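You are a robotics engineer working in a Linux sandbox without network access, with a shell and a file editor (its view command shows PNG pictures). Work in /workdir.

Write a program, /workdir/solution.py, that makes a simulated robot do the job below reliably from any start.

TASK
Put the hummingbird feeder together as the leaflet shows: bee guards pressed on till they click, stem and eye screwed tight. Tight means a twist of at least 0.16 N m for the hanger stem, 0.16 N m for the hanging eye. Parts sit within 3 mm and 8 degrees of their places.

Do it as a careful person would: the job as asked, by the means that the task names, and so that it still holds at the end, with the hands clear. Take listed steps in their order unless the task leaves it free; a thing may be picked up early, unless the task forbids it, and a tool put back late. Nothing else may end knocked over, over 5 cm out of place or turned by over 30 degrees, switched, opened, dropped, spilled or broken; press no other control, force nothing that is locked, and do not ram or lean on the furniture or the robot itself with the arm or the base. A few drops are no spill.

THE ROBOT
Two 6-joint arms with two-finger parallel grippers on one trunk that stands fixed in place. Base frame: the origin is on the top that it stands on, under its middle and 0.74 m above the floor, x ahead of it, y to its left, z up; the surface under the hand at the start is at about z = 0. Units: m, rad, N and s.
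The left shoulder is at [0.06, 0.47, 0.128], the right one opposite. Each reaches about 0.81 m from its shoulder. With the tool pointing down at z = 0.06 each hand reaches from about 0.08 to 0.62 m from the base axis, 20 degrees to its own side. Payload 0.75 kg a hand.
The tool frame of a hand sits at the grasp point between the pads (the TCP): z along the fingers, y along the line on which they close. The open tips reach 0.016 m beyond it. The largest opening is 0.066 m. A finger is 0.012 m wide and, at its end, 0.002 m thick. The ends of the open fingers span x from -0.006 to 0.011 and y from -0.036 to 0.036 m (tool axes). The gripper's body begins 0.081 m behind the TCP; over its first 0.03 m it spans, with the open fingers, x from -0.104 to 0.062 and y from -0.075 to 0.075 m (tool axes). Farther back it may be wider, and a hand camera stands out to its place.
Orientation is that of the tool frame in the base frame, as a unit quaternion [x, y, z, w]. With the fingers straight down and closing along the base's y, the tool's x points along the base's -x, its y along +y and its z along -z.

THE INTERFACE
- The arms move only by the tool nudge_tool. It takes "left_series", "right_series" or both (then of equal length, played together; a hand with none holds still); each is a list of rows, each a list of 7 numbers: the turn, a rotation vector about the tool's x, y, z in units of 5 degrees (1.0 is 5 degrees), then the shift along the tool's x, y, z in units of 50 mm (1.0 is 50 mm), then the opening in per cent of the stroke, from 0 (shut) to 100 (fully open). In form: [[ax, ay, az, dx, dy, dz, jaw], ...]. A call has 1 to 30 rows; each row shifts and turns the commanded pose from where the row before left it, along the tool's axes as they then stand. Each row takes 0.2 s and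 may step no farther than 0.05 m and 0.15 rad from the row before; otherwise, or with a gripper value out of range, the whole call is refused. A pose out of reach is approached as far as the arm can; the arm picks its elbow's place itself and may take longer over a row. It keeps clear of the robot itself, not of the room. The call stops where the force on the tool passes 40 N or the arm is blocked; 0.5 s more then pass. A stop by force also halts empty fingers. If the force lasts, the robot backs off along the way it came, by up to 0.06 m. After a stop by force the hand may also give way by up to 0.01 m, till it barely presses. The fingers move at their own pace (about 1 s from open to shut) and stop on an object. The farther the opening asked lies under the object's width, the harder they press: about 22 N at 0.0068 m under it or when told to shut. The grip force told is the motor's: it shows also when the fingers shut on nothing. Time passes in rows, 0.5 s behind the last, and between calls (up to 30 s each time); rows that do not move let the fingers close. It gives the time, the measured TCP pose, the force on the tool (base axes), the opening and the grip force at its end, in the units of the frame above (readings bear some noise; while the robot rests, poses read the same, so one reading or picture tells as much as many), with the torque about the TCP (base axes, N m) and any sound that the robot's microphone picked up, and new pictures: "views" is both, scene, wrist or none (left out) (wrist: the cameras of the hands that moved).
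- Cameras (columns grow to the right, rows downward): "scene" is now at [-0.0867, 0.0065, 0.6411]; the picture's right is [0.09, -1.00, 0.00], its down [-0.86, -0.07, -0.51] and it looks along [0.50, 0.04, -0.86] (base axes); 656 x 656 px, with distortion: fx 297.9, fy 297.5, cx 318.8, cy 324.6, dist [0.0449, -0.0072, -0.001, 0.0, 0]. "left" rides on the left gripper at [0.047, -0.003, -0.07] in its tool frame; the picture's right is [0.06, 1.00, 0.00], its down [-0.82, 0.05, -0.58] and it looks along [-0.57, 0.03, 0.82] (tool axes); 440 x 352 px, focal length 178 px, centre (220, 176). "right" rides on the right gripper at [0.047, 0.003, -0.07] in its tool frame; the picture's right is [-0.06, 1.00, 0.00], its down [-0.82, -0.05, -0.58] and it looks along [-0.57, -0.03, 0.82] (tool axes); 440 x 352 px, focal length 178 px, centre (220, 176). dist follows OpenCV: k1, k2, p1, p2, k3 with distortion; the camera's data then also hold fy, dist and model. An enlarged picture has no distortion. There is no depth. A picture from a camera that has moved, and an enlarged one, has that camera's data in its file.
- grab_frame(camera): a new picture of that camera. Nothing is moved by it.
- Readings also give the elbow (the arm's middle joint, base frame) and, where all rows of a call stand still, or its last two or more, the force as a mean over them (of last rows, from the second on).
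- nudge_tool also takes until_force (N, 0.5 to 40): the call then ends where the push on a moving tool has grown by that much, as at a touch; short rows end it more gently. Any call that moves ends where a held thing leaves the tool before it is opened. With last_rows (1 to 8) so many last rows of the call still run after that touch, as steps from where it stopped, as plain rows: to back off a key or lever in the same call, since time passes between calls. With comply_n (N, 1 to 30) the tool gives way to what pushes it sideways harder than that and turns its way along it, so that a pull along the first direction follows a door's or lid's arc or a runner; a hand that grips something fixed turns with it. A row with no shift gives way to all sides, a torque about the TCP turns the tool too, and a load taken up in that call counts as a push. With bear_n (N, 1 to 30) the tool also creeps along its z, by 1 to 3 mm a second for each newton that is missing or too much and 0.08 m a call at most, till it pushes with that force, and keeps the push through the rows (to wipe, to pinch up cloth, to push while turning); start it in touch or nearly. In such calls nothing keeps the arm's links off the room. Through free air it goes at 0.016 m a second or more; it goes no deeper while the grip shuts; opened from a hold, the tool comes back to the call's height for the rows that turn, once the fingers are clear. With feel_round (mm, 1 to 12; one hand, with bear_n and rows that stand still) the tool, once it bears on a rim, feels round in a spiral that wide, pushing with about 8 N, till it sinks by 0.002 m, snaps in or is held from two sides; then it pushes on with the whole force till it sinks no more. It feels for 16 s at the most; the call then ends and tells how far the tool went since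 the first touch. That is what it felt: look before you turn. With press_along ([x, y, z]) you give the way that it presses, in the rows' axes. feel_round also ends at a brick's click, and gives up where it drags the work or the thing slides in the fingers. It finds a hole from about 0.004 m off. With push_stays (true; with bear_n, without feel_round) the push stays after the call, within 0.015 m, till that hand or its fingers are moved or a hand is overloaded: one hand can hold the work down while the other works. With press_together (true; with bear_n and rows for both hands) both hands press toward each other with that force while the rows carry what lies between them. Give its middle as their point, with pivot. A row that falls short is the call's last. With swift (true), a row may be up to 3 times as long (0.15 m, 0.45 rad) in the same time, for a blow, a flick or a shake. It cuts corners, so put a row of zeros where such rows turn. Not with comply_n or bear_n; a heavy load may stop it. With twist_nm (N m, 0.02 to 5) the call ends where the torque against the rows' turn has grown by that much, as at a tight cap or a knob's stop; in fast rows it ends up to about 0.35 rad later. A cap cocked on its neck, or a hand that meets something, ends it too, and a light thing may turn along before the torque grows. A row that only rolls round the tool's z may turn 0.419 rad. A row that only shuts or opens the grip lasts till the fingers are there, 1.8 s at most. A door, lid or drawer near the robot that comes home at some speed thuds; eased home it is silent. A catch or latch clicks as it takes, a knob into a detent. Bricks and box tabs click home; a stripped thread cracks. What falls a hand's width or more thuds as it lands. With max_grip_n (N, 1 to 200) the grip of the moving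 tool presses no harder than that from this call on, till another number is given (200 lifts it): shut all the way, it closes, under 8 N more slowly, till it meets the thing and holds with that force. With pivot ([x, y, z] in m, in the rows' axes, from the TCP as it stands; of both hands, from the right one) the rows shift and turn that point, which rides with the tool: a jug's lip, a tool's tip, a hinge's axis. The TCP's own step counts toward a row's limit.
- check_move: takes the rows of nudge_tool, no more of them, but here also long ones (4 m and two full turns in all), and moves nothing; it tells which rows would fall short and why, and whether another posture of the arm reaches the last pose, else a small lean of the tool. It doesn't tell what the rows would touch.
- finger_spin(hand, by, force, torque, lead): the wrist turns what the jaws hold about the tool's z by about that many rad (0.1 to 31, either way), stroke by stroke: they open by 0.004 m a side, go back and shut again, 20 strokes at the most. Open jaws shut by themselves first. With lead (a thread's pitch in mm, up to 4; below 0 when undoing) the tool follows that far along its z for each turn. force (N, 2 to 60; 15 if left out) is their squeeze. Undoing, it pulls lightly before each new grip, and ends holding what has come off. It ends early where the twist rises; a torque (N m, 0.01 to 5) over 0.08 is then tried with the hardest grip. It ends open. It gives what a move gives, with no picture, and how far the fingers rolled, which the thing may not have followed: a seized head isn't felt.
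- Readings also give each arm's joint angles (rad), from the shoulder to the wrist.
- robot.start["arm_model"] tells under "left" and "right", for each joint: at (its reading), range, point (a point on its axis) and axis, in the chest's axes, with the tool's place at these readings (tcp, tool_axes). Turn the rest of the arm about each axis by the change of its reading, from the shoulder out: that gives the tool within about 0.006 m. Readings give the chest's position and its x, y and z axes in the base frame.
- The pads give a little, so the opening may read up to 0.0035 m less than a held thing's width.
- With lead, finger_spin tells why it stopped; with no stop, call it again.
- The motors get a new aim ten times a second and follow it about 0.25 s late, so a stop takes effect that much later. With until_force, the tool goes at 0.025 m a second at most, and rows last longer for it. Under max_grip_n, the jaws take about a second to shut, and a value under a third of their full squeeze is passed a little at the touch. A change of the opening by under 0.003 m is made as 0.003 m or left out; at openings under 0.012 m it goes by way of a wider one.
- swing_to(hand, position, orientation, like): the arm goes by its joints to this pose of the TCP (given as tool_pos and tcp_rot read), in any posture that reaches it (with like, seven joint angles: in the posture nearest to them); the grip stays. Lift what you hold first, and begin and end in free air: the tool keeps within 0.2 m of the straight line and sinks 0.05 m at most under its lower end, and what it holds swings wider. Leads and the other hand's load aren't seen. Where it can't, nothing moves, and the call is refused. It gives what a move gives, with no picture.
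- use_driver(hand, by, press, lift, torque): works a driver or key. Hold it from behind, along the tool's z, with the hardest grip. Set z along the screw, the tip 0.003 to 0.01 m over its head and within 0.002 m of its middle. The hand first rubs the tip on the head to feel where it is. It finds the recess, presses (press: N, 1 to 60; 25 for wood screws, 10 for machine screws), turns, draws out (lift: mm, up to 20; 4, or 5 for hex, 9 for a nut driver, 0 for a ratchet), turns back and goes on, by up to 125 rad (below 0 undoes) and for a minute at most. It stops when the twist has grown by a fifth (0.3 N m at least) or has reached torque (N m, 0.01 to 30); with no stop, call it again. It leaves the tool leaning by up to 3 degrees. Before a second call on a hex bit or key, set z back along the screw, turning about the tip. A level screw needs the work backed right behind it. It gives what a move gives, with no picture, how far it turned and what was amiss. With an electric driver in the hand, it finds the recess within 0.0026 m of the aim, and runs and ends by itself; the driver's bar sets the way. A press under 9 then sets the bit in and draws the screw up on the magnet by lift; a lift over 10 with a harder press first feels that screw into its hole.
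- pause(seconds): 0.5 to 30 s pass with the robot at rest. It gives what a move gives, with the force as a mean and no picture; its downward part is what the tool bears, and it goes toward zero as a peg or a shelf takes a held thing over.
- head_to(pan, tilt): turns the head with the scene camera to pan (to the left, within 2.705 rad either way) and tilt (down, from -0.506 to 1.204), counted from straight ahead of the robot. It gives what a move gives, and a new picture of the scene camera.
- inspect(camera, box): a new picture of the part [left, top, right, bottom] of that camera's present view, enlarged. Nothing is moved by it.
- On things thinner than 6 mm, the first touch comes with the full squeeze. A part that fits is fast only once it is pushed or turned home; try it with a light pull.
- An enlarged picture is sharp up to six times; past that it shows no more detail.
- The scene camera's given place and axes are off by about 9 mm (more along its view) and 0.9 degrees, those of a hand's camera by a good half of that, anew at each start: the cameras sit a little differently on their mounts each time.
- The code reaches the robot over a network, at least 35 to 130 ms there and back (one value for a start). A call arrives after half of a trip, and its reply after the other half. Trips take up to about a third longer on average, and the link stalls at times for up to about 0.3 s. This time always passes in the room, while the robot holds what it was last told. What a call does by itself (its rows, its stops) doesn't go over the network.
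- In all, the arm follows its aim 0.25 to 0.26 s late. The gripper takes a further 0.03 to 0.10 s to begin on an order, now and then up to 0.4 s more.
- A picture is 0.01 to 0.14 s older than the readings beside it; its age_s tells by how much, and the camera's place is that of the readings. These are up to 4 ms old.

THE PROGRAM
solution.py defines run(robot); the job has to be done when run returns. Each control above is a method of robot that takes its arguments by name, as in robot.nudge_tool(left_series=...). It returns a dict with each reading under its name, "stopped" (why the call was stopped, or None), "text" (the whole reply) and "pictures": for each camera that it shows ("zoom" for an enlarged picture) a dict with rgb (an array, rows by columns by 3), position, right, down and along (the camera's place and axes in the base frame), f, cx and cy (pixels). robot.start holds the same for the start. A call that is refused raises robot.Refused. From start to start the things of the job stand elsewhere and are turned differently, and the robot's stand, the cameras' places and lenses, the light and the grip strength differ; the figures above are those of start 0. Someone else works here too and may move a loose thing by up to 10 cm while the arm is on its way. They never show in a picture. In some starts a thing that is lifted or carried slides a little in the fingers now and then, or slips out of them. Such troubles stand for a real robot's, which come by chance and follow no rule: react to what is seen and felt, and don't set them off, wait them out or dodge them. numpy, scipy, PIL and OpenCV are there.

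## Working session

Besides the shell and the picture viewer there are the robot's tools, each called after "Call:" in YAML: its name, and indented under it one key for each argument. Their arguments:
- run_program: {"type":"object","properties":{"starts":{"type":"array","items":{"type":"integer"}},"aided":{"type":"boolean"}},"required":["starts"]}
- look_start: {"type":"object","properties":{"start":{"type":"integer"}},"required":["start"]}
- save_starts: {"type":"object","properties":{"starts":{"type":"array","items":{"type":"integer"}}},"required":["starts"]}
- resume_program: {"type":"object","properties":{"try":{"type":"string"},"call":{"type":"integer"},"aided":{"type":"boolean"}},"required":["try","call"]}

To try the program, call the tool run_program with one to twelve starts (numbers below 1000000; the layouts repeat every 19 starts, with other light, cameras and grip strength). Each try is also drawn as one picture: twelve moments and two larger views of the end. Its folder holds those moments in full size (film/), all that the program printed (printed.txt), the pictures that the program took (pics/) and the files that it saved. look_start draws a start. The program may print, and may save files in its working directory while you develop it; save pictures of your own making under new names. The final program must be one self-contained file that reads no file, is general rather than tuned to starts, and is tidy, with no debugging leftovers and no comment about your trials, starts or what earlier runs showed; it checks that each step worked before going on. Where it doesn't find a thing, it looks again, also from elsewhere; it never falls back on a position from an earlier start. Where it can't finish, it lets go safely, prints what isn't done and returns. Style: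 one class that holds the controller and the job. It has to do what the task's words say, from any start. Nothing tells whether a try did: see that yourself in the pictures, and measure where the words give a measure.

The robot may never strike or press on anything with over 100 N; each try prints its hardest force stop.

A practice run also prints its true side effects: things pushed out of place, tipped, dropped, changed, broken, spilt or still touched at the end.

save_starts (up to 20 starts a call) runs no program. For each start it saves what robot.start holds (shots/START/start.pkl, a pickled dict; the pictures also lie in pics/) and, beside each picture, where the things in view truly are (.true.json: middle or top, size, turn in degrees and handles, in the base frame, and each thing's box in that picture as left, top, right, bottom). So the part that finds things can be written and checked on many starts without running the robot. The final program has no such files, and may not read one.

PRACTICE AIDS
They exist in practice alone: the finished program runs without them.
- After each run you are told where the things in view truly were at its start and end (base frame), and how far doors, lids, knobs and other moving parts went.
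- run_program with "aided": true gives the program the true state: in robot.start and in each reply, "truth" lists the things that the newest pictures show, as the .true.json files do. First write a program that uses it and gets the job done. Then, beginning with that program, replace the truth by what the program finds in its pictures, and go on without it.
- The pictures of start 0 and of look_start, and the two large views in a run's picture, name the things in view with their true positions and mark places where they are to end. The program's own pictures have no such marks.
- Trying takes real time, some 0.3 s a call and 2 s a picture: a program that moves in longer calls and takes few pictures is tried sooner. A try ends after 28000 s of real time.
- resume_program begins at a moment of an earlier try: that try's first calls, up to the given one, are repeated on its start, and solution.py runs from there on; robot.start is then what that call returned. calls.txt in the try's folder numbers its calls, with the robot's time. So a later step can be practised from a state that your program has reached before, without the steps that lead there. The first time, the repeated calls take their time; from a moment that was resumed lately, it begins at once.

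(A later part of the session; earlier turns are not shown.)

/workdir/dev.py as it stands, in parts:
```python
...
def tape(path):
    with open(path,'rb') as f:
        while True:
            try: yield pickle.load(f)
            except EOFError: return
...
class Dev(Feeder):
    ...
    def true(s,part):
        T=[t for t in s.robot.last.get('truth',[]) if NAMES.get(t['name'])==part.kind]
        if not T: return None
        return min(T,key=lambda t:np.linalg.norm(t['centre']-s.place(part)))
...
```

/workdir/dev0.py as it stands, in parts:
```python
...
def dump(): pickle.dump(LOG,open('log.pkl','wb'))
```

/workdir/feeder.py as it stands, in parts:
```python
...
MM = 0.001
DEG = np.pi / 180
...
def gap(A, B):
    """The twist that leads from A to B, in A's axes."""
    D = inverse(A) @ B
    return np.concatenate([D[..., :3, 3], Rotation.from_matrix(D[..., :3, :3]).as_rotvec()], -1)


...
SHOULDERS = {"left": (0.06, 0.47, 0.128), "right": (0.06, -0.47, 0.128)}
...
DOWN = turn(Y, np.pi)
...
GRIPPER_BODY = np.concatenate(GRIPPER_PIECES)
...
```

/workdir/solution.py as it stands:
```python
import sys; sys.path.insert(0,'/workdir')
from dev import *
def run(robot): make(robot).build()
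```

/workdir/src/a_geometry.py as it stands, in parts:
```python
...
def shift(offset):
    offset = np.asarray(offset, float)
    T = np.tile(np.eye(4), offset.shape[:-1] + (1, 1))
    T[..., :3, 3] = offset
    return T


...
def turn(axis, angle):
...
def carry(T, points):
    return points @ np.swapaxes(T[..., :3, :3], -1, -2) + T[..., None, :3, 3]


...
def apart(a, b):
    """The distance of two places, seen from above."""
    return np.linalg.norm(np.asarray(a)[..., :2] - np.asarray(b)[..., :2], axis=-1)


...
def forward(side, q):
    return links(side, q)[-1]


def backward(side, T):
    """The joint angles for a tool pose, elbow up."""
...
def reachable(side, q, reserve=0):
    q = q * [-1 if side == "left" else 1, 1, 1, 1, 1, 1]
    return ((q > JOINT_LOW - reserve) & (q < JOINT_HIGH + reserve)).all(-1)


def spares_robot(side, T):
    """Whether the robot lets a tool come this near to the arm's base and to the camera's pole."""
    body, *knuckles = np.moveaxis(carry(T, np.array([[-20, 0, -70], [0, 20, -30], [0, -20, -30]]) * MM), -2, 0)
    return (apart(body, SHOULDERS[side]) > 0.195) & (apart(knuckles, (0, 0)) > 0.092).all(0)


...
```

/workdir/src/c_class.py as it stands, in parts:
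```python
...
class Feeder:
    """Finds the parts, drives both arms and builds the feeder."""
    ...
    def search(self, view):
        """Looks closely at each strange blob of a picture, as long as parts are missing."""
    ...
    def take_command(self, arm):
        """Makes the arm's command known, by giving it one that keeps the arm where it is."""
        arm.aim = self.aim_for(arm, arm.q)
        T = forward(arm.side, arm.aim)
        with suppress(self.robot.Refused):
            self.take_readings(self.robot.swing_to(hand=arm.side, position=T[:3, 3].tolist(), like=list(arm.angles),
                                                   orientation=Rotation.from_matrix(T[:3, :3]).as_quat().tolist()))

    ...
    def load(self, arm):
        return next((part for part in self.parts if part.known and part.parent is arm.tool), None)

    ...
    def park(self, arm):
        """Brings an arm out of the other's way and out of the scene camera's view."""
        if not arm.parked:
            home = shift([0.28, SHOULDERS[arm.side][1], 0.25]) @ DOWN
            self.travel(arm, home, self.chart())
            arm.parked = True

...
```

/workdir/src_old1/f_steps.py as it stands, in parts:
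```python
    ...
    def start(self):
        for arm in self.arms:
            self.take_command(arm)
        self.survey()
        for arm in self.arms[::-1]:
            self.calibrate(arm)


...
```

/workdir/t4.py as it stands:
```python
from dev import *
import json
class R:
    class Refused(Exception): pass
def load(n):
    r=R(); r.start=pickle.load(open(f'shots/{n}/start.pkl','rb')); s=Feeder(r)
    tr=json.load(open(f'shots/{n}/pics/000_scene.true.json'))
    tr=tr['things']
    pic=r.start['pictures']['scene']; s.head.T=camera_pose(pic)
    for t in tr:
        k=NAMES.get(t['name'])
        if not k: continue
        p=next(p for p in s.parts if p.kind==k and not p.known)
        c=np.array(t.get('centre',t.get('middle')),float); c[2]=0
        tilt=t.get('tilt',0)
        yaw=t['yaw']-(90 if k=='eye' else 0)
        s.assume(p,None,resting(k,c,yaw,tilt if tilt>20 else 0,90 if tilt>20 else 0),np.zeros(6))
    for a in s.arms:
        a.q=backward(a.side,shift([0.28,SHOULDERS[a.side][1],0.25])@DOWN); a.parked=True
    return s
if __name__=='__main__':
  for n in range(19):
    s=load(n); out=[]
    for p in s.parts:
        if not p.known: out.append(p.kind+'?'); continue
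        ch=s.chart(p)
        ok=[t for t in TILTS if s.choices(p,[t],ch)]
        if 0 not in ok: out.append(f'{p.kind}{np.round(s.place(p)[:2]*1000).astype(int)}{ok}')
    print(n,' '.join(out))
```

```bash
cd /workdir && for s in 32 36; do n=$(grep -n "RAISED.*40 N" runs/027_start$s/dev.txt | head -1 | cut -d: -f1); sed -n "$((n-16)),$((n+6))p" runs/027_start$s/dev.txt | cut -c1-220; echo; done
```

```text
[374 518s]   go r 3 [295  38  78] e [1.  0.3 6.8] dq [  0 -12   0  -3   0   0] F [-1.1, -0.1, 0.1]
[375 519s]   go r 1 [295  40  87] e [-0.1  0.3  5.6] dq [  1 -14   8  -1  -6   1] F [0.8, 3.6, 0.1]
[376 520s]   go r 1 [294  40  84] e [0.1 0.4 3.2] dq [ 0 -7  2  0 -3  0] F [1.1, 1.4, 0.4]
[377 521s]   go r 1 [295  40  84] e [0.3 0.7 4.6] dq [ 0 -8  0  1 -2  0] F [0.9, 0.1, 1.1]
[378 522s]   go r 1 [295  40  84] e [0.3 0.7 6.2] dq [  0 -13   5   0  -5   0] F [0.4, 0.1, 0.2]
[379 523s]   go r 1 [294  39  83] e [-0.7 -1.3  2.3] dq [ 0 -5  2  0  7  0] F [-1.6, -4.2, -1.3]
[380 524s]   go r 3 [293  38  77] e [-0.2 -0.3  5.6] dq [  0 -15  10   0  -4   1] F [-0.3, -0.1, 0.0]
[381 526s]   go r 1 [296  40  88] e [ 0.1 -0.3  7.7] dq [  0 -14   1  -1   4  -2] F [2.3, 4.6, 0.5]
[382 526s]   go r 1 [297  40  87] e [0.5 0.5 6.6] dq [  0 -13   2  -1  -3   0] F [0.2, -0.1, 1.1]
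[383 528s]   go r 1 [296  39  83] e [-0.5 -0.9  4.1] dq [  0 -11   6   0   1   1] F [-0.3, -2.3, 0.5]
[384 529s]   go r 1 [296  40  83] e [0.1 0.6 5.1] dq [ 0 -5 -7  0  5  0] F [-0.1, -2.1, 0.3]
[385 530s]   go r 3 [296  38  74] e [ 0.  -1.   2.5] dq [ 0 -5  1 -1  5  0] F [-1.3, -5.3, -0.3]
[385 530s] enter guard7 True off [-1.05 -0.6   5.92] entry 9.6 calls 15
[386 531s]   go r 3 [294  40  70] e [-0.7  0.9  4.5] dq [ 1 -7 -2  3  2  4] F [0.4, 0.9, 0.4]
[387 533s]   EXTRA {'heard': 'snap'}
[388 534s]   EXTRA {'stopped in row 2 (right hand)': 'the force on the tool passed its limit at 40 N (the readings are from after the stop); the commanded pose is now the measured one'}
[390 535s] fit RAISED RuntimeError('stopped in row 2 (right hand): the force on the tool passed its limit at 40 N (the readings are from after the stop); the commanded pose is now the measured one') 
[390 535s] FREE HANDS
[391 537s] withdraw right
[392 538s]   go r 4 [292  38  95] e [-1.5 -1.9  1.1] dq [  1 -12  20   0  -4   0] F [-0.7, -0.2, -2.0]
[392 538s] survey
[394 547s]   go r 34 [ 279 -470  250] e [-0.7  0.1 -0.4] dq [ 4 -2  3 -4  0  7] F [1.4, -0.2, 0.9]
[395 548s] take_stock

[269 410s]   go r 1 [ 225 -197   20] e [-1.3 -0.5  0.2] dq [ 2  0 -1  3  8 -3] F [-0.5, -0.8, -0.4]
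[270 412s]   grip guard11 w 14.4 N 32.9
[271 412s]   obs right z5.3 guard11 True share 0.86/167 d [-0.07 -0.26 -0.27] [-0.2 -0.1  0.4] err [ 2.3 -6.6  0.2] tilt 0
[272 414s]   go r 4 [ 225 -197   60] e [-0.8 -0.8 -0.8] dq [ 1  5 -4  0 11  1] F [0.2, 0.0, -2.4]
[272 414s] fetch -> right w [48.3, 14.4]
[272 414s] fit right guard11
[273 418s]   go r 19 [208  24  94] e [-2.8 -0.2 -0.3] dq [ 2  1 -1  7  6  0] F [-0.6, -3.5, 0.0]
[274 418s]   obs right z1.3 cover1 True share 0.90/779 d [ 0.17  0.48 -0.09] [-0.   0.   0.9] err [ 2.1 -5.6 -1. ] tilt 0
[274 418s] track 0.9 0.5 ('cover', [0.257, 0.006, 0.044], -116.0, 0)
[275 418s]   obs right z5.3 guard11 True share 0.86/167 d [ 0.03 -0.19 -0.17] [-0.6 -0.   0.6] err [ 2.2 -6.4 -1. ] tilt 1
[276 420s]   go r 3 [209  24  80] e [-0.7 -0.  -0.8] dq [ 1  3 -2  1  3  3] F [0.0, -1.1, -0.4]
[277 422s]   go r 3 [209  22  71] e [-0.4 -1.1 -0.8] dq [ 0  4 -4  0 10  0] F [-1.2, -1.6, -1.0]
[277 422s] enter guard11 True off [-2.86  0.15  3.06] entry 9.6 calls 2
[278 423s]   go r 3 [210  25  70] e [0.1 1.2 4.7] dq [ 1 -4 -8 -1  6  1] F [1.7, 2.7, 2.0]
[279 425s]   EXTRA {'heard': 'snap'}
[280 426s]   EXTRA {'stopped in row 2 (right hand)': 'the force on the tool passed its limit at 40 N (the readings are from after the stop); the commanded pose is now the measured one'}
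[282 428s] fit RAISED RuntimeError('stopped in row 2 (right hand): the force on the tool passed its limit at 40 N (the readings are from after the stop); the commanded pose is now the measured one') 
[282 428s] FREE HANDS
[283 429s] withdraw right
[284 431s]   go r 4 [208  24  96] e [-0.6 -0.6  1.1] dq [ 1  2 -7  1 11  1] F [-0.7, 0.1, -1.8]
[284 431s] survey
[285 436s]   go r 18 [ 279 -471  249] e [-0.5 -0.6 -1.3] dq [ 2  1  3 -4  1 -1] F [1.5, -0.5, 0.8]
[286 437s] take_stock
```

```bash
cd /workdir && ls runs/027_start32 | grep -v ck | head; cat > t16.py <<'E'
from dev import *
run,a,b=sys.argv[1],int(sys.argv[2]),int(sys.argv[3])
for name,kw,r,n in tape(f'runs/{run}/tape.pkl'):
    if a<=n<=b and isinstance(r,dict) and name in('nudge_tool','swing_to'):
        side='left' if 'left_series' in kw or kw.get('hand')=='left' else 'right'
        rows=np.array(kw.get(side+'_series',[[0]*7]))
        print(n,name,side,'t',r['time'],'pos',np.array(r[side+'_tool_pos'])*1000,'F',r[side+'_contact_force'],'T',r[side+'_ft_torque'],'w',r[side+'_width'],r[side+'_grip_force'],r['stopped'])
        if len(sys.argv)>4: print(rows*[5,5,5,50,50,50,0.66]); 
        if len(sys.argv)>5: print(r['text'][:int(sys.argv[5])])
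    if n>b: break
E
python3 t16.py 027_start32 386 390 1; python3 t16.py 027_start36 278 282 1;  python3 t16.py 027_start34 305 305 1 600
```

```text
calls.txt
dev.txt
film
film.png
pics
printed.txt
solution.py
tape.pkl
386 nudge_tool right t 531.4 pos [294.5  43.4  68. ] F [0.4, 0.9, 0.4] T [-0.04, -0.01, -0.01] w 0.0145 32.9 None
[[ 0.14 -0.39 -0.32 -1.61  0.08  1.42  0.  ]
 [ 0.25 -0.27  0.23  1.2   2.37  4.59  0.  ]
 [ 0.12 -0.12 -0.05 -0.04 -0.34  2.03  0.  ]
 [-0.    0.   -0.   -0.    0.    0.    0.  ]]
387 nudge_tool right t 532.6 pos [294.6  42.8  66. ] F [0.0, 0.5, 17.2] T [0.12, -0.04, -0.03] w 0.0145 32.8 None
[[-0.72 -1.57 -0.02 -4.57 -0.75 12.85  0.  ]
 [-0.73 -1.56 -0.02 -4.49 -0.75 12.82  0.  ]]
388 nudge_tool right t 533.5 pos [293.1  42.5  59.5] F [1.9, 3.6, 1.1] T [-0.01, 0.08, -0.02] w 0.0232 0.0 stopped in row 2 (right hand): the force on the tool passed its limit at 40 N (the readings are from after the stop); the commanded pose is now the measured one
[[  1.97   4.4    0.25   7.56  -0.82 -38.24  30.5 ]
 [  0.    -0.     0.     0.    -0.     0.    30.5 ]
 [  0.    -0.     0.     0.    -0.     0.    30.5 ]]
389 swing_to left t 534.3 pos [274.9 470.4 251.4] F [-0.1, 0.3, -0.3] T [0.02, 0.0, -0.03] w 0.0483 0.0 None
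[[0. 0. 0. 0. 0. 0. 0.]]
390 swing_to right t 535.1 pos [293.5  42.9  59.6] F [0.9, 2.5, 1.3] T [-0.05, 0.02, -0.03] w 0.0189 0.3 None
[[0. 0. 0. 0. 0. 0. 0.]]
278 nudge_tool right t 423.3 pos [204.1  40.9  70.2] F [1.7, 2.7, 2.0] T [-0.06, -0.03, -0.04] w 0.0144 33.2 None
[[-1.12  0.25 -0.03 -0.24  0.01 -9.6   0.  ]
 [-0.87  0.2  -0.4  -0.04  1.13  2.71  0.  ]
 [-0.4   0.09 -0.05 -0.03  0.5   1.26  0.  ]
 [-0.   -0.    0.   -0.    0.    0.    0.  ]]
279 nudge_tool right t 424.8 pos [203.5  40.5  68.3] F [0.2, 0.4, 20.9] T [-0.05, 0.07, -0.01] w 0.0144 33.1 None
[[ 1.17 -0.29  0.05 -0.43 -2.74  9.05  0.  ]
 [ 1.17 -0.29  0.05 -0.42 -2.7   9.04  0.  ]
 [ 1.17 -0.3   0.05 -0.42 -2.67  9.02  0.  ]
 [ 1.17 -0.3   0.05 -0.41 -2.64  9.01  0.  ]]
280 nudge_tool right t 425.9 pos [201.8  38.6  62.9] F [-0.2, 1.0, 0.3] T [-0.05, 0.05, 0.0] w 0.0258 0.0 stopped in row 2 (right hand): the force on the tool passed its limit at 40 N (the readings are from after the stop); the commanded pose is now the measured one
[[ -4.52   1.09  -0.03   2.19   9.62 -34.54  30.4 ]
 [ -0.    -0.     0.     0.     0.    -0.    30.4 ]
 [ -0.    -0.     0.     0.     0.    -0.    30.4 ]]
281 swing_to left t 426.8 pos [277.  480.8 248.8] F [-0.3, 0.3, 0.3] T [0.03, 0.0, -0.01] w 0.0483 0.0 None
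[[0. 0. 0. 0. 0. 0. 0.]]
282 swing_to right t 427.6 pos [202.3  39.9  62.9] F [0.4, 1.9, 0.4] T [-0.05, -0.03, 0.04] w 0.019 0.1 None
[[0. 0. 0. 0. 0. 0. 0.]]
305 nudge_tool left t 469.9 pos [126.7 228.1  47.9] F [0.0, -0.2, 0.2] T [0.02, 0.01, 0.03] w 0.0281 0.0 None
[[ 0.07 -0.48  0.07 -3.33 -2.2   6.94 28.1 ]
 [-0.01  0.01 -0.09 -5.21 -1.85  7.07 28.1 ]
 [-0.03  0.   -0.13 -8.01 -2.82 10.88 28.1 ]
 [-0.04 -0.01 -0.08 -5.2  -1.8   7.07 28.1 ]
 [ 0.   -0.02 -0.04 -2.49 -0.88  3.23 28.1 ]
 [-0.   -0.    0.    0.   -0.    0.   28.1 ]]
time: 469.9
left_tool_pos: [0.1267, 0.2281, 0.0479]
left_tcp_rot: [0.705, -0.651, 0.128, 0.251]
left_contact_force: [0.0, -0.2, 0.2]
left_ft_torque: [0.02, 0.01, 0.03]
left_width: 0.0281
left_grip_force: 0.0
left_joint angles: [0.962, -0.33, 0.0, 2.702, 0.89, 0.569, 1.894]
left_elbow: [0.037, 0.504, 0.4312]
left hand out of reach, approached as far as the arm can: row 3 (row 3: the arm would meet the robot's body; short by 0.013 m and 0.0 rad)
right_tool_pos: [0.264, -0.4698, 0.2501]
right_tcp_rot: [0.017, 1.0, -0.001, 0.015]
right_contact_force: [0.2, 0.0, 0.0]
right_ft_torque: [-0.04, 0.02, 
```

```bash
cd /workdir && ls . scratch | head -120; grep -l "check_move" *.py scratch/*.py runs/*/solution.py 2>/dev/null
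```

```text
.:
__pycache__
ba.pkl
ba.py
dev.py
dev0.py
dry.sh
ed.py
feeder.py
fing.py
kc.py
kin.py
kreg.py
lagview.py
lagview2.py
lg.sh
mk.sh
mont.py
o1.txt
o2.txt
pics
runs
scratch
selfcol.pkl
shots
solution.py
src
src_old1
src_old2
src_old3
start0
t1.py
t10.py
t11.py
t12.py
t13.py
t14.py
t15.py
t16.py
t17.py
t18.py
t19.py
t2.py
t4.py
t5.py
t6.py
t7.py
t8.py
t9.py
v
vis.py

scratch:
ck366.pkl
ck459.pkl
dev.txt
dry0.pkl
dry1.pkl
dry13.pkl
dry15.pkl
dry16.pkl
dry17.pkl
dry18.pkl
dry19.pkl
dry22.pkl
dry23.pkl
dry24.pkl
dry29.pkl
dry3.pkl
dry36.pkl
dry4.pkl
dry7.pkl
feeder024.py
feeder025.py
feeder027.py
recog.pkl
t3.py
travel.pkl
runs/023_start12/solution.py
```

```bash
cd /workdir && cat runs/023_start12/solution.py; python3 -c "
import pickle; d=pickle.load(open('selfcol.pkl','rb')); print(type(d),len(d)); print(d[0] if isinstance(d,list) else [getattr(x,'shape',None) for x in d])"; grep -l selfcol *.py; cat t6.py
```

```text
import sys; sys.path.insert(0,'/workdir')
from dev import *
def run(robot):
    s=Feeder(robot)
    for a in s.arms: s.take_command(a)
    for a in s.arms: s.park(a)
    arm=s.arms[1]; rng=np.random.default_rng(0); out=[]
    T0=forward('right',arm.aim)
    while len(out)<900:
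        if len(out)<550:
            r=rng.uniform(0.11,0.25); b=rng.uniform(-1.0,1.3); p=np.array(SHOULDERS['right'])+[r*np.cos(b),r*np.sin(b),0]
        else:
            r=rng.uniform(0.06,0.2); b=rng.uniform(-1.8,0.6); p=np.array([r*np.cos(b),r*np.sin(b),0])
        p[2]=rng.uniform(0.012,0.06)
        T=shift(p)@turn(Z,rng.uniform(-np.pi,np.pi))@DOWN@turn(Y,rng.choice(TILTS)*DEG)
        q=backward('right',T)
        if not reachable('right',q): continue
        qs=np.linspace(backward('right',T0),q,9); poses=forward('right',qs)
        st=gap(poses[:-1],poses[1:]); rows=np.c_[st[:,3:]/(5*DEG),st[:,:3]/0.05,np.full(8,100)]
        try: t=robot.check_move(right_series=rows.tolist())
        except robot.Refused as e: print(e); continue
        if len(out)<2: print({k:v for k,v in t.items()})
        out.append((q,T,t['text']))
    pickle.dump(out,open('/workdir/selfcol.pkl','wb'))
<class 'list'> 900
(array([-0.49781698, -0.32214325,  2.72681864,  0.21833816,  0.57435258,
        2.36603446]), array([[ 0.97287815,  0.10365965,  0.20679163,  0.24500405],
       [ 0.10139444, -0.99461283,  0.02155205, -0.54378371],
       [ 0.20791169,  0.        , -0.9781476 ,  0.01396673],
       [ 0.        ,  0.        ,  0.        ,  1.        ]]), 'every row is in reach')
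"""Planning only: a perfect robot."""
from t4 import *
import t4
class Dry(Feeder):
    def send(s,arm,aims,**o):
        arm.aim=aims[-1]; s.stopped='torque' if 'twist_nm' in o else ''
        if abs(aims[-1][5]-arm.q[5])>0.1: arm.q=np.r_[arm.q[:5],aims[-1][5]]
        if not s.load(arm): arm.width=min(arm.opening,STROKE)
    def follow(s,arm,goals):
        goals=np.array(goals); 
        ok=reachable(arm.side,goals,RESERVE)&spares_robot(arm.side,forward(arm.side,goals))
        if not ok.all(): s.log.append('!limit'+str([f.name for f in traceback.extract_stack()[-5:-1]])+str(np.round(goals[~ok][0],2)))
        arm.q=goals[-1]; s.send(arm,[arm.q])
    def take_command(s,arm): pass
    def picture(s,*a,**k): return None
    def observe(s,*a,**k): return True
    def track_feeder(s,*a): return 0
    def looks_seated(s,*a): return True
    def survey(s):
        for a in s.arms: s.park(a)
    def look_around(s,a): pass
    def push(s,arm,f): s.sounds.append('snap')
    def grip(s,arm,part,grasp,width):
        s.glide(arm,grasp); s.attach(part,arm.tool); arm.width=width; arm.opening=0
    def put_down(s,arm,part,rest):
        s.log.append(f'{part.kind}{arm.side[0]}'+('_%d'%round(lean(rest)/DEG) if lean(rest)>0.1 else '')); super().put_down(arm,part,rest)
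    def stroke(s,arm,part,end,stride,twist):
        arm.q=np.r_[arm.q[:5],end]; arm.aim=arm.q; s.leave_on_seat(arm,part)
        if s.n>=19: s.cover.T=shift(np.r_[s.dice.normal(0,0.007,2),0])@s.cover.T@turn(Z,s.dice.normal(0,0.3))
        return True,0
    def recognise(s,*a): pass
    def slide_feeder(s,p): s.log.append('slide'); super().slide_feeder(p)
    def forget(s,part): s.assume(part,None,resting(part.kind,s.place(part)*[1,1,0],0),np.zeros(6))
    def steady(s,h,a):
        r=super().steady(h,a); s.log.append('rolls%.1f'%(r[-1]-r[0])); return r
    def free_hands(s):
        if s.setbacks==1 and not getattr(s,'dumped',0): s.dumped=1; pickle.dump(s.__dict__|{'robot':None},open(f'scratch/dry{s.n}.pkl','wb'))
        super().free_hands()
    def travel(s,arm,T,chart):
        s.last_travel=(arm,T,chart); super().travel(arm,T,chart)
def state(n):
    s=Dry.__new__(Dry); s.__dict__.update(pickle.load(open(f'scratch/dry{n}.pkl','rb'))); return s
t4.Feeder=Dry
import builtins
for n in map(int,sys.argv[1].split(',')) if __name__=='__main__' else ():
    s=t4.load(n%19); s.log=[]; s.n=n; t=time.process_time()
    tr=[t for t in json.load(open(f'shots/{n%19}/pics/000_scene.true.json'))['things'] if t['name'] not in NAMES] or [{'centre':[0.66,-0.19,0],'yaw':-88}]
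    L=shift(np.r_[tr[0]['centre'][:2],0])@turn(Z,(tr[0]['yaw']+90)*DEG); P=carry(inverse(L),np.concatenate([MAP_PLACES,MAP_PLACES[...,:1]*0],-1))
    s.fixed_heights=np.maximum(s.fixed_heights,np.where((P[...,0]>-0.1)&(abs(P[...,1])<0.225),np.minimum(0.02+4.5*(P[...,0]+0.1),0.3),0).astype(np.float32))
    rng=np.random.default_rng(n)
    for p in s.parts:
        if not p.known: s.assume(p,None,resting(p.kind,np.array([0.3,-0.3,0]),0.0),np.zeros(6)); s.log.append('?')
    if n>=19:
        for p in rng.choice(s.parts,4,replace=False):
            for _ in range(30):
                a=rng.uniform(0,6.3); T=shift(rng.uniform(0.04,0.1)*np.array([np.cos(a),np.sin(a),0]))@shift(p.T[:3,3])@turn(Z,rng.uniform(-1,1))@shift(-p.T[:3,3])@p.T
                if (look_up(s.chart(p).wide,carry(T,s.bulk(p).points))<0.0065).all(): p.T=T; break
    F.print=lambda *a: s.log.append('['+' '.join(map(str,a))+' @%s]'%s.next_kind()) if 'together' not in a[0] else None
    F.TRIES=2; s.build()
    print(n,'%.0fs'%(time.process_time()-t),' '.join(s.log),flush=True)
```

```bash
cd /workdir && cat > t20.py <<'E'
from dev import *
import re,collections
d=pickle.load(open('selfcol.pkl','rb'))
print(collections.Counter(re.sub(r'[\d.]+','#',t)[:200] for _,_,t in d).most_common(8))
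T=np.array([x[1] for x in d]); q=np.array([x[0] for x in d])
bad=np.array(['row 8' in t or 'rows' in t and '8' in t for _,_,t in d]); body=np.array(['body' in t for _,_,t in d])
sp=spares_robot('right',T)
for nm,sl in(('base',slice(0,550)),('pole',slice(550,900))):
    print(nm,'body',body[sl].sum(),'spared&body',(sp&body)[sl].sum(),'notspared&free',(~sp&~body)[sl].sum(),'n',len(T[sl]))
for k in np.flatnonzero(sp&body)[:20]: print(k,T[k,:3,3]*1000,q[k],d[k][2][:150])
E
python3 t20.py
```

```text
[('every row is in reach', 697), ("right hand would fall short: row #, # (row #: the arm would meet the robot's body; short by # m and # rad; no clear posture reaches the last pose from here)", 68), ("right hand would fall short: row # (row #: the arm would meet the robot's body; short by # m and # rad; no clear posture reaches the last pose from here; it does with the tool turned by [-#, #, #] rad", 34), ("right hand would fall short: row # (row #: the arm would meet the robot's body; short by # m and # rad; no clear posture reaches the last pose from here)", 27), ("right hand would fall short: row #, #, # (row #: the arm would meet the robot's body; short by # m and # rad; no clear posture reaches the last pose from here)", 19), ("right hand would fall short: row # (row #: the arm would meet the robot's body; short by # m and # rad; no clear posture reaches the last pose from here; it does with the tool turned by [-#, #, -#] ra", 18), ("right hand would fall short: row # (row #: the arm would meet the robot's body; short by # m and # rad; no clear posture reaches the last pose from here; it does with the tool turned by [#, #, #] rad ", 11), ("right hand would fall short: row # (row #: the arm would meet the robot's body; short by # m and # rad; no clear posture reaches the last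 pose from here; it does with the tool turned by [#, #, -#] rad", 9)]
base body 196 spared&body 0 notspared&free 87 n 550
pole body 7 spared&body 0 notspared&free 8 n 350
```

```bash
cd /workdir && cat t10.py; grep -n "RAISED" runs/027_start33/dev.txt | head -3; n=$(grep -n "RAISED" runs/027_start33/dev.txt | head -1 | cut -d: -f1); sed -n "$((n-14)),$((n+2))p" runs/027_start33/dev.txt | cut -c1-220; ls runs/027_start33/*.pkl
```

```text
from t6 import *
ims=[]
for n in map(int,sys.argv[1].split(',')):
    s=state(n); print(n,s.next_kind(),[(p.kind,tuple(int(v) for v in np.round(s.place(p)[:2]*1000))) for p in s.loose_parts() if not p.secure])
    h=s.chart().tight; im=cv2.applyColorMap(np.clip(np.sqrt(h/0.12)*255,0,255).astype(np.uint8),cv2.COLORMAP_JET)
    for p in s.loose_parts():
        if p.kind==s.next_kind(): cv2.circle(im,tuple(((s.place(p)[:2]-MAP_CORNER)/CELL).astype(int)),14,(255,255,255),1)
    im=np.ascontiguousarray(im[110:610,80:400].transpose(1,0,2)[::-1,::-1]); cv2.putText(im,str(n),(5,20),0,0.7,(255,255,255),2); ims.append(im)
while len(ims)%3: ims.append(ims[0]*0)
cv2.imwrite('v/a.png',np.vstack([np.hstack(ims[i:i+3]) for i in range(0,len(ims),3)]))
277:[178 278s] fetch RAISED RuntimeError('no flower can be gripped') 
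318:[184 288s] fetch RAISED RuntimeError('no flower can be gripped') 
356:[187 290s] fetch RAISED RuntimeError('no flower can be gripped') 
[170 269s] track -0.5 0.7 ('cover', [0.26, 0.003, 0.044], 151.0, 0)
[171 269s]   obs right z3.9 flower4 True share 0.81/262 d [-0.17 -0.05  0.31] [-0.   0.1 -0. ] err [ 2.3 -4.2 -1.3] tilt 0
[172 271s]   go r 3 [317 -10  82] e [0.9 1.  2.2] dq [  0   2 -11  -2   7  -3] F [-1.1, -0.7, 0.0]
[173 272s]   go r 1 [317 -10  81] e [0.1 0.5 1.8] dq [ 0 -5  3  2 -5 -1] F [-0.7, -1.4, 0.2]
[174 274s]   go r 3 [316 -11  71] e [0.1 0.5 0.5] dq [-1  0 -1  2 -1 -1] F [-1.8, -2.7, -0.8]
[174 274s] enter flower4 True off [-0.31  0.24 19.3 ] entry 24.6 calls 3
[175 275s]   go r 4 [317 -10  52] e [1.3 1.3 3.1] dq [ -1   0 -10  -1   5  -3] F [0.5, 1.3, 6.0]
[177 278s]   go r 4 [316 -10  93] e [-1.2  0.3  1.1] dq [ 1 -1 -2  4  3 -3] F [0.2, 0.3, -0.5]
[178 278s]   tint right flower4 True 0.71
[178 278s] CHECKPOINT f flower
[178 278s] advance
[178 278s] fetch flower
[178 278s] relay flower6
[178 278s] relay -> False w [48.4, 48.4]
[178 278s] fetch RAISED RuntimeError('no flower can be gripped') 
[178 278s] FREE HANDS
[179 280s] withdraw right
runs/027_start33/ck111.pkl
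runs/027_start33/ck126.pkl
runs/027_start33/ck143.pkl
runs/027_start33/ck161.pkl
runs/027_start33/ck178.pkl
runs/027_start33/ck2.pkl
runs/027_start33/ck26.pkl
runs/027_start33/ck37.pkl
runs/027_start33/ck49.pkl
runs/027_start33/tape.pkl
```

View /workdir/runs/027_start33/film.png

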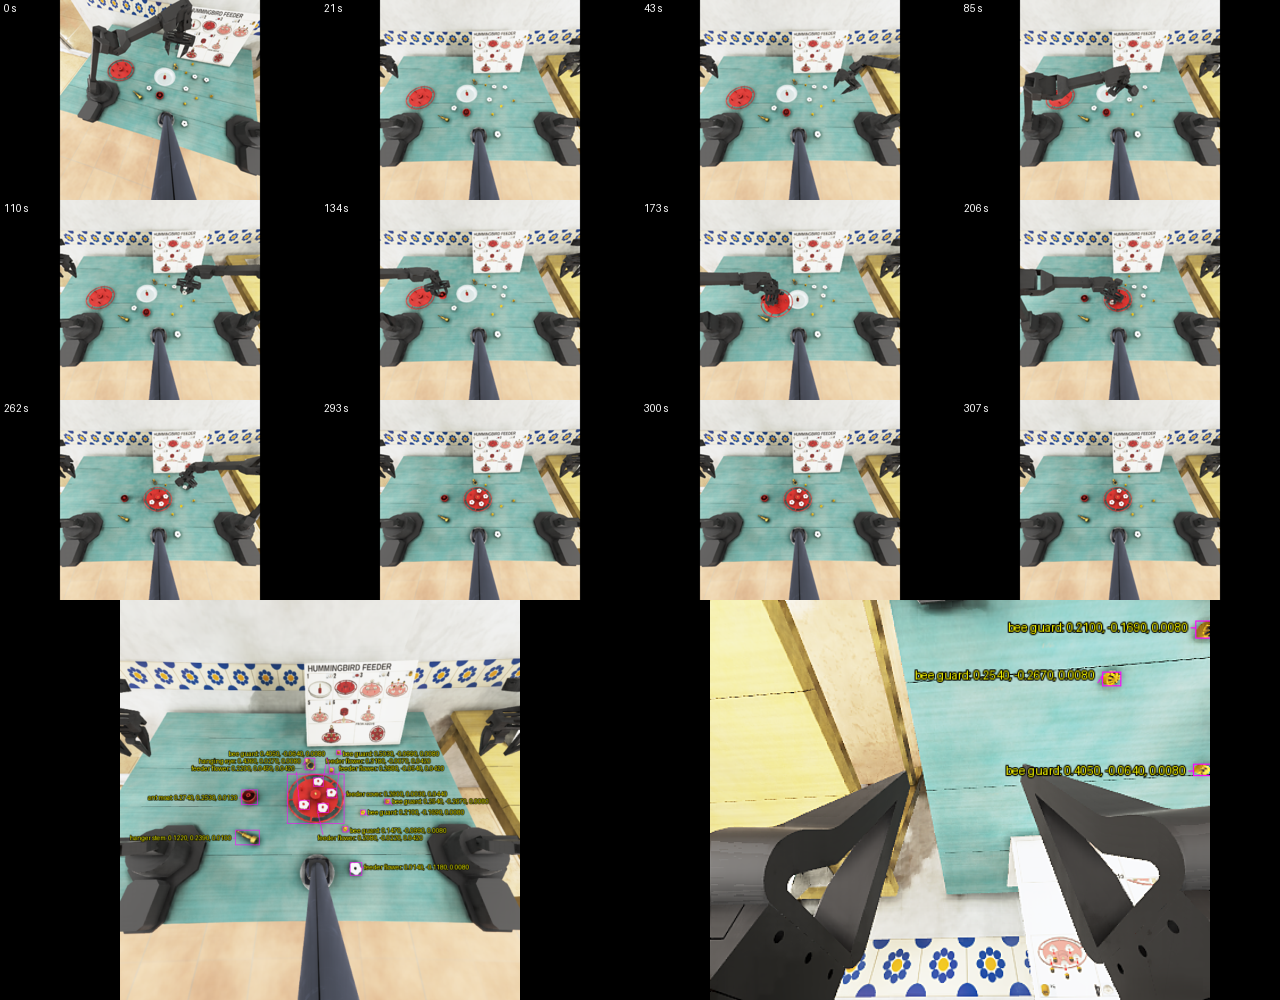

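```bash
cd /workdir && cat > solution.py <<'E'
import sys; sys.path.insert(0,'/workdir')
from dev import *
def run(robot):
    s=Feeder(robot)
    for a in s.arms: s.take_command(a)
    for a in s.arms: s.park(a)
    arm=s.arms[1]; rng=np.random.default_rng(1); out=[]
    T0=forward('right',arm.aim); S=np.array(SHOULDERS['right'])
    while len(out)<1200:
        if len(out)<700:
            r=rng.uniform(0.15,0.34); b=rng.uniform(-0.6,1.9); p=S+[r*np.cos(b),r*np.sin(b),0]
        else:
            p=np.array([rng.uniform(-0.08,0.13),rng.uniform(-0.33,-0.05),0])
        p[2]=rng.uniform(0.012,0.07)
        T=shift(p)@turn(Z,rng.uniform(-np.pi,np.pi))@turn(X,rng.choice([0,0,0,11,-11,22,-22])*DEG)@DOWN@turn(Y,rng.uniform(-50,50)*DEG)
        q=backward('right',T)
        if not reachable('right',np.r_[0,q[1:]]): continue
        if len(out)<700 and (q[0]>1.3 or not 0.07<apart(carry(T,GRIPPER_BODY),S).min()<0.15): continue
        if len(out)>=700 and (q[0]<1.2 or apart(carry(T,GRIPPER_BODY),(0,0)).min()<0.03): continue
        qs=np.linspace(backward('right',T0),q,9); poses=forward('right',qs)
        st=gap(poses[:-1],poses[1:]); rows=np.c_[st[:,3:]/(5*DEG),st[:,:3]/0.05,np.full(8,100)]
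        try: t=robot.check_move(right_series=rows.tolist())
        except robot.Refused as e: print(e); continue
        out.append((q,T,t['text']))
    pickle.dump(out,open('/workdir/selfcol2.pkl','wb'))
    print(robot.start['arm_model']['right'])
E
```

```text
(no output)
```

Call:
run_program:
  starts: [12]
  aided: true

```text
start 12: the program ran to its end; ended at 175 s after 1204 calls; force stops 0; side effects: none; picture: runs/028_start12/film.png
truly, at the start (base frame, m): feeder dish middle [0.372, 0.002, 0.032], turned -87.0 degrees; feeder cover middle [0.392, 0.373, 0.014], turned 134.0 degrees; feeder flower middle [0.186, -0.172, 0.008], turned 58.0 degrees; feeder flower middle [0.343, -0.305, 0.008], turned -41.0 degrees; feeder flower middle [0.167, -0.347, 0.008], turned 135.0 degrees; feeder flower middle [0.554, 0.107, 0.008], turned 37.0 degrees; feeder flower middle [0.416, -0.405, 0.008], turned 171.0 degrees; ant moat middle [0.362, 0.176, 0.012], turned 17.0 degrees; bee guard middle [0.342, -0.484, 0.008], turned 166.0 degrees; bee guard middle [0.262, -0.12, 0.008], turned 22.0 degrees; bee guard middle [0.295, 0.126, 0.008], turned -169.0 degrees; bee guard middle [0.363, -0.216, 0.008], turned -50.0 degrees; bee guard middle [0.418, -0.33, 0.008], turned 18.0 degrees; hanger stem middle [0.406, -0.135, 0.01], turned 35.0 degrees; hanging eye middle [0.449, -0.248, 0.008], turned -120.0 degrees; hummingbird feeder leaflet middle [0.651, -0.261, 0.133], turned -96.0 degrees
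truly, at the end (base frame, m): feeder dish middle [0.372, 0.002, 0.032], turned -87.0 degrees; feeder cover middle [0.392, 0.373, 0.014], turned 134.0 degrees; feeder flower middle [0.186, -0.172, 0.008], turned 58.0 degrees; feeder flower middle [0.343, -0.305, 0.008], turned -41.0 degrees; feeder flower middle [0.167, -0.347, 0.008], turned 135.0 degrees; feeder flower middle [0.554, 0.107, 0.008], turned 37.0 degrees; feeder flower middle [0.416, -0.405, 0.008], turned 171.0 degrees; ant moat middle [0.362, 0.176, 0.012], turned 17.0 degrees; bee guard middle [0.342, -0.484, 0.008], turned 166.0 degrees; bee guard middle [0.262, -0.12, 0.008], turned 22.0 degrees; bee guard middle [0.295, 0.126, 0.008], turned -169.0 degrees; bee guard middle [0.363, -0.216, 0.008], turned -50.0 degrees; bee guard middle [0.418, -0.33, 0.008], turned 18.0 degrees; hanger stem middle [0.406, -0.135, 0.01], turned 35.0 degrees; hanging eye middle [0.449, -0.248, 0.008], turned -120.0 degrees
{'at': [0.25377, -0.14923, 0.0, 1.48231, -0.00087, 1.82858, 0.25168], 'range': [[-3.05433, 3.05433], [-1.81514, 1.22173], [0.0, 0.0], [0.03491, 3.10669], [-3.05433, 3.05433], [-1.8326, 2.19911], [-3.05433, 3.05433]], 'point': [[0.06, -0.47, -0.048], [0.06, -0.47, 0.0], [0.06, -0.47, 0.0], [0.0738, -0.4664, 0.3056], [0.262, -0.4176, 0.3527], [0.356, -0.3932, 0.3762], [0.354, -0.3938, 0.2715]], 'axis': [[0.0, 0.0, 1.0], [-0.2511, 0.968, 0.0], [0.0, 0.0, 0.0], [-0.2511, 0.968, 0.0], [0.9407, 0.244, 0.2355], [-0.2509, 0.968, -0.0009], [-0.0191, -0.0059, -0.9998]], 'slides': [False, False, False, False, False, False, False], 'tcp': [0.3523, -0.3944, 0.1765], 'tool_axes': [[-0.9998, -0.001, 0.0183], [-0.0011, 1.0, -0.0059], [-0.0183, -0.0059, -0.9998]]}
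```

```bash
cd /workdir; cat > t20.py <<'E'
from dev import *
import re,collections
d=pickle.load(open('selfcol2.pkl','rb'))
print(collections.Counter(re.sub(r'[-\d.]+','#',t.split('(')[-1])[:60] for _,_,t in d).most_common(8))
T=np.array([x[1] for x in d]); q=np.array([x[0] for x in d])
body=np.array(['short' in t for _,_,t in d])
sp=spares_robot('right',T)
for nm,sl in(('base',slice(0,700)),('pole',slice(700,1200))):
    print(nm,'body',body[sl].sum(),'spared&body',(sp&body)[sl].sum(),'notspared&free',(~sp&~body)[sl].sum(),'n',len(T[sl]))
for lo in np.arange(1.2,2.3,0.05):
    m=(q[:,0]>lo)&(q[:,0]<=lo+0.05)&(np.arange(len(q))>=700)&sp
    print('%.2f'%lo,m.sum(),(m&body).sum())
for k in np.flatnonzero(sp&body&(np.arange(len(q))>=700))[:12]: print(k,T[k,:3,3]*1000,q[k],d[k][2][:170])
E
python3 t20.py
```

```text
[('every row is in reach', 625), ("row #: the arm would meet the robot's body; short by # m and", 575)]
base body 113 spared&body 6 notspared&free 187 n 700
pole body 462 spared&body 393 notspared&free 3 n 500
1.20 11 0
1.25 9 0
1.30 15 0
1.35 22 22
1.40 24 24
1.45 24 24
1.50 16 16
1.55 21 21
1.60 20 20
1.65 12 12
1.70 19 19
1.75 20 20
1.80 24 24
1.85 25 25
1.90 21 21
1.95 25 25
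2.00 22 22
2.05 19 19
2.10 17 17
2.15 19 19
2.20 9 9
2.25 8 8
700 [ 106.62 -149.92   52.03] [ 1.68 -0.05  2.36 -0.69  0.69  0.62] right hand would fall short: row 7, 8 (row 7: the arm would meet the robot's body; short by 0.044 m and 0.157 rad; no clear posture reaches the last pose from here; it do
701 [ 80.2  -75.85  18.85] [ 1.42  0.35  1.85  0.24  1.01 -0.74] right hand would fall short: row 8 (row 8: the arm would meet the robot's body; short by 0.035 m and 0.105 rad; no clear posture reaches the last pose from here; it does 
702 [ 111.58 -286.13   32.96] [ 1.85  0.07  2.45 -0.55  1.24 -0.18] right hand would fall short: row 6, 7, 8 (row 6: the arm would meet the robot's body; short by 0.008 m and 0.052 rad; no clear posture reaches the last pose from here)
703 [ -52.87 -279.12   64.24] [ 1.94 -0.24  2.43  0.22  1.03 -0.66] right hand would fall short: row 6, 7, 8 (row 6: the arm would meet the robot's body; short by 0.029 m and 0.14 rad; no clear posture reaches the last pose from here)
705 [ 104.16 -240.2    53.27] [ 1.39 -0.2   2.42 -0.02  0.95 -0.5 ] right hand would fall short: row 8 (row 8: the arm would meet the robot's body; short by 0.015 m and 0.07 rad; no clear posture reaches the last pose from here; it does w
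706 [ -30.17 -246.31   52.94] [ 2.07  0.23  2.04 -0.14  1.5   0.49] right hand would fall short: row 6, 7, 8 (row 6: the arm would meet the robot's body; short by 0.056 m and 0.192 rad; no clear posture reaches the last pose from here)
708 [  91.27 -231.14   60.98] [ 1.96 -0.43  2.87 -1.4   0.65  2.11] right hand would fall short: row 6, 7, 8 (row 6: the arm would meet the robot's body; short by 0.034 m and 0.14 rad; no clear posture reaches the last pose from here; it 
709 [ 101.21 -239.37   60.15] [ 1.8  -0.24  2.52 -0.6   0.95 -2.15] right hand would fall short: row 7, 8 (row 7: the arm would meet the robot's body; short by 0.051 m and 0.576 rad; no clear posture reaches the last pose from here; it do
710 [ 72.46 -72.4   32.49] [ 1.66  0.11  2.43 -2.12  0.29 -0.47] right hand would fall short: row 7, 8 (row 7: the arm would meet the robot's body; short by 0.074 m and 0.332 rad; no clear posture reaches the last pose from here; it do
712 [  96.94 -133.65   33.46] [ 1.49  0.3   1.88 -0.05  1.23  0.63] right hand would fall short: row 8 (row 8: the arm would meet the robot's body; short by 0.057 m and 0.105 rad; no clear posture reaches the last pose from here; it does 
713 [  90.28 -267.8    62.87] [ 1.41 -0.34  2.5   0.01  0.98  0.85] right hand would fall short: row 8 (row 8: the arm would meet the robot's body; short by 0.018 m and 0.035 rad; no clear posture reaches the last pose from here; it does 
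714 [ -74.56 -227.88   41.95] [ 2.19  0.06  2.19 -0.17  1.08 -1.55] right hand would fall short: row 5, 6, 7, 8 (row 5: the arm would meet the robot's body; short by 0.007 m and 0.052 rad; no clear posture reaches the last pose from here)
```

```bash
cd /workdir && cat >> t20.py <<'E'
m=sp&(np.arange(len(q))>=700)
print(np.sort(q[m&~body,0])[-4:].round(4).tolist(),np.sort(q[m&body,0])[:4].round(4).tolist())
for k in np.flatnonzero(sp&body&(np.arange(len(q))<700))[:12]: print(k,T[k,:3,3]*1000,q[k],d[k][2][60:110])
E
python3 t20.py | tail -7; python3 - <<'E'
import json
NAMES={'feeder dish':'dish','feeder cover':'cover','feeder flower':'flower','ant moat':'moat','bee guard':'guard','hanger stem':'stem','hanging eye':'eye'}
import numpy as np
rows=[]
for n in range(19):
    for t in json.load(open(f'/workdir/shots/{n}/pics/000_scene.true.json'))['things']:
        if t['name'] in NAMES:
            x,y=t['centre'][:2]; 
            need=min(-( (x-0.06)*np.sin(1.335)-(0.47-s*y)*np.cos(1.335)) for s in(1,-1))
            rows.append((round(need*1000),n,NAMES[t['name']],x,y,round(1000*np.hypot(x,y)),round(1000*np.hypot(x-0.06,abs(y)-0.47))))
for r in sorted(rows,reverse=True)[:12]: print(r)
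print(sorted(rows,key=lambda r:r[5])[:6]); print(sorted(rows,key=lambda r:r[6])[:8]); print(sorted(rows,key=lambda r:r[6])[-8:])
E
```

```text
[1.3426, 1.344, 1.3467, 1.3495] [1.3529, 1.3544, 1.3572, 1.3591]
32 [ 259.18 -582.62   22.5 ] [ 0.02 -0.23  2.84 -1.33  0.65  2.59] t the robot's body; short by 0.004 m and 0.017 rad
140 [ 227.31 -278.45   62.99] [ 0.55 -0.44  2.76  0.98  0.47  2.32] t the robot's body; short by 0.005 m and 0.07 rad;
149 [ 297.09 -358.64   16.67] [ 0.26 -0.2   2.89  2.38  0.35  0.75] t the robot's body; short by 0.03 m and 0.192 rad;
154 [ 226.26 -328.72   16.53] [ 0.2  -0.23  2.8   1.07  0.65 -2.48] t the robot's body; short by 0.011 m and 0.052 rad
428 [ 300.64 -342.62   36.7 ] [ 0.16 -0.23  2.75  1.43  0.45  1.74] t the robot's body; short by 0.013 m and 0.14 rad;
504 [ 228.34 -294.16   42.22] [ 1.17 -0.32  2.71 -0.87  0.59 -2.29] t the robot's body; short by 0.01 m and 0.122 rad;
(127, 14, 'flower', 0.014, -0.118, 119, 355)
(99, 4, 'flower', 0.053, 0.077, 93, 393)
(95, 3, 'guard', 0.046, -0.121, 129, 349)
(87, 0, 'flower', 0.062, -0.091, 110, 379)
(86, 5, 'flower', 0.069, -0.063, 93, 407)
(84, 18, 'guard', 0.086, -0.002, 86, 469)
(70, 16, 'guard', 0.077, -0.101, 127, 369)
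(63, 6, 'guard', 0.071, 0.156, 171, 314)
(54, 15, 'moat', 0.102, -0.065, 121, 407)
(54, 5, 'guard', 0.086, -0.13, 156, 341)
(51, 3, 'flower', 0.061, -0.246, 253, 224)
(48, 10, 'moat', 0.091, -0.134, 162, 337)
[(84, 18, 'guard', 0.086, -0.002, 86, 469), (99, 4, 'flower', 0.053, 0.077, 93, 393), (86, 5, 'flower', 0.069, -0.063, 93, 407), (87, 0, 'flower', 0.062, -0.091, 110, 379), (127, 14, 'flower', 0.014, -0.118, 119, 355), (54, 15, 'moat', 0.102, -0.065, 121, 407)]
[(-125, 11, 'guard', 0.204, -0.404, 453, 158), (-75, 12, 'flower', 0.167, -0.347, 385, 163), (-6, 6, 'flower', 0.108, -0.294, 313, 182), (-59, 11, 'guard', 0.159, -0.309, 348, 189), (-126, 10, 'flower', 0.218, -0.351, 413, 198), (-87, 7, 'stem', 0.187, 0.314, 365, 201), (-153, 8, 'guard', 0.243, -0.364, 438, 211), (-214, 13, 'cover', 0.281, 0.466, 544, 221)]
[(-308, 8, 'stem', 0.487, 0.013, 487, 625), (-345, 11, 'stem', 0.518, 0.039, 519, 629), (-464, 2, 'eye', 0.614, 0.152, 633, 639), (-445, 0, 'stem', 0.604, 0.112, 614, 651), (-418, 13, 'stem', 0.585, 0.076, 590, 656), (-343, 13, 'guard', 0.525, 0.002, 525, 660), (-345, 2, 'flower', 0.527, 0.001, 527, 662), (-396, 0, 'moat', 0.579, 0.007, 579, 696)]
```

```bash
cd /workdir && cat > t21.py <<'E'
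from dev import *
import re
d=pickle.load(open('selfcol.pkl','rb'))[:550]+pickle.load(open('selfcol2.pkl','rb'))[:700]
T=np.array([x[1] for x in d]); q=np.array([x[0] for x in d])
bad=np.array([bool(re.search(r'8 \(',t)) for _,_,t in d]); anyb=np.array(['short' in t for _,_,t in d])
print(bad.sum(),anyb.sum())
S=np.array(SHOULDERS['right'])
G=np.array([[x,y,z] for x in range(-110,71,10) for y in (0,20,40,60) for z in range(-200,21,10)])*MM
P=carry(T,G); Pm=carry(T,G*[1,-1,1])
feats=[];names=[]
for lo,hi in [(0,h) for h in (0.0,0.03,0.06,0.09,0.13,0.2,1)]+[(h,h) for h in (0.04,0.08,0.128)]:
  for dx in (0,-0.02,0.02):
    f=lambda P: np.hypot(apart(P,S+[dx,0,0]),P[...,2]-np.clip(P[...,2],lo,hi))
    feats.append(np.minimum(f(P),f(Pm)).astype(np.float32)); names+=[(lo,hi,dx,tuple((g*1000).round())) for g in G]
Fe=np.concatenate(feats,1)
free=~anyb; todo=bad.copy()
for it in range(6):
    r=np.sort(Fe[free],0)[2]
    gain=((Fe<r)&todo[:,None]).sum(0); k=gain.argmax()
    todo&=~(Fe[:,k]<r[k]); print(names[k],round(float(r[k])*1000,1),gain[k],todo.sum())
for k in np.flatnonzero(todo): print(k,T[k,:3,3]*1000,q[k],d[k][2][22:110])
E
python3 t21.py
```

```text
309 309
(0.04, 0.04, 0, (np.float64(0.0), np.float64(40.0), np.float64(-60.0))) 146.3 234 75
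(0, 0.0, 0, (np.float64(-30.0), np.float64(0.0), np.float64(-120.0))) 197.5 19 56
(0.04, 0.04, 0, (np.float64(10.0), np.float64(40.0), np.float64(-30.0))) 135.2 18 38
(0, 0.09, 0, (np.float64(-40.0), np.float64(60.0), np.float64(-40.0))) 101.0 10 28
(0, 0.03, -0.02, (np.float64(60.0), np.float64(20.0), np.float64(-90.0))) 134.1 9 19
(0, 0.0, 0, (np.float64(10.0), np.float64(60.0), np.float64(-70.0))) 150.4 7 12
359 [ 197.02 -568.75   55.48] [-0.62 -0.46  2.63 -0.    0.98  1.61] short: row 8 (row 8: the arm would meet the robot's body; short by 0.004 m and 0.035 rad
383 [ 166.97 -309.47   22.97] [ 0.55 -0.22  2.65  0.56  0.86  1.01] short: row 8 (row 8: the arm would meet the robot's body; short by 0.004 m and 0.017 rad
582 [ 259.18 -582.62   22.5 ] [ 0.02 -0.23  2.84 -1.33  0.65  2.59] short: row 8 (row 8: the arm would meet the robot's body; short by 0.004 m and 0.017 rad
651 [ 203.03 -562.36   37.33] [-0.78 -0.28  2.59  0.21  1.   -1.45] short: row 8 (row 8: the arm would meet the robot's body; short by 0.006 m and 0.017 rad
690 [ 227.31 -278.45   62.99] [ 0.55 -0.44  2.76  0.98  0.47  2.32] short: row 8 (row 8: the arm would meet the robot's body; short by 0.005 m and 0.07 rad;
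719 [ 116.36 -302.69   65.87] [ 0.44 -0.14  2.62  0.72  1.3   0.58] short: row 8 (row 8: the arm would meet the robot's body; short by 0.006 m and 0.035 rad
844 [ 247.36 -536.12   13.94] [ 0.06 -0.24  2.71 -0.64  0.72 -1.2 ] short: row 8 (row 8: the arm would meet the robot's body; short by 0.01 m and 0.087 rad;
978 [ 300.64 -342.62   36.7 ] [ 0.16 -0.23  2.75  1.43  0.45  1.74] short: row 8 (row 8: the arm would meet the robot's body; short by 0.013 m and 0.14 rad;
1033 [ 181.23 -327.88   47.4 ] [ 0.41 -0.49  2.76  0.6   0.82  1.48] short: row 8 (row 8: the arm would meet the robot's body; short by 0.004 m and 0.035 rad
1054 [ 228.34 -294.16   42.22] [ 1.17 -0.32  2.71 -0.87  0.59 -2.29] short: row 8 (row 8: the arm would meet the robot's body; short by 0.01 m and 0.122 rad;
1197 [ 209.22 -383.45   42.77] [ 0.55 -0.4   2.64 -0.03  0.92 -1.15] short: row 8 (row 8: the arm would meet the robot's body; short by 0.008 m and 0.07 rad;
1199 [ 216.89 -291.31   16.29] [ 0.61 -0.25  2.73  0.73  0.43  2.26] short: row 8 (row 8: the arm would meet the robot's body; short by 0.022 m and 0.227 rad
```

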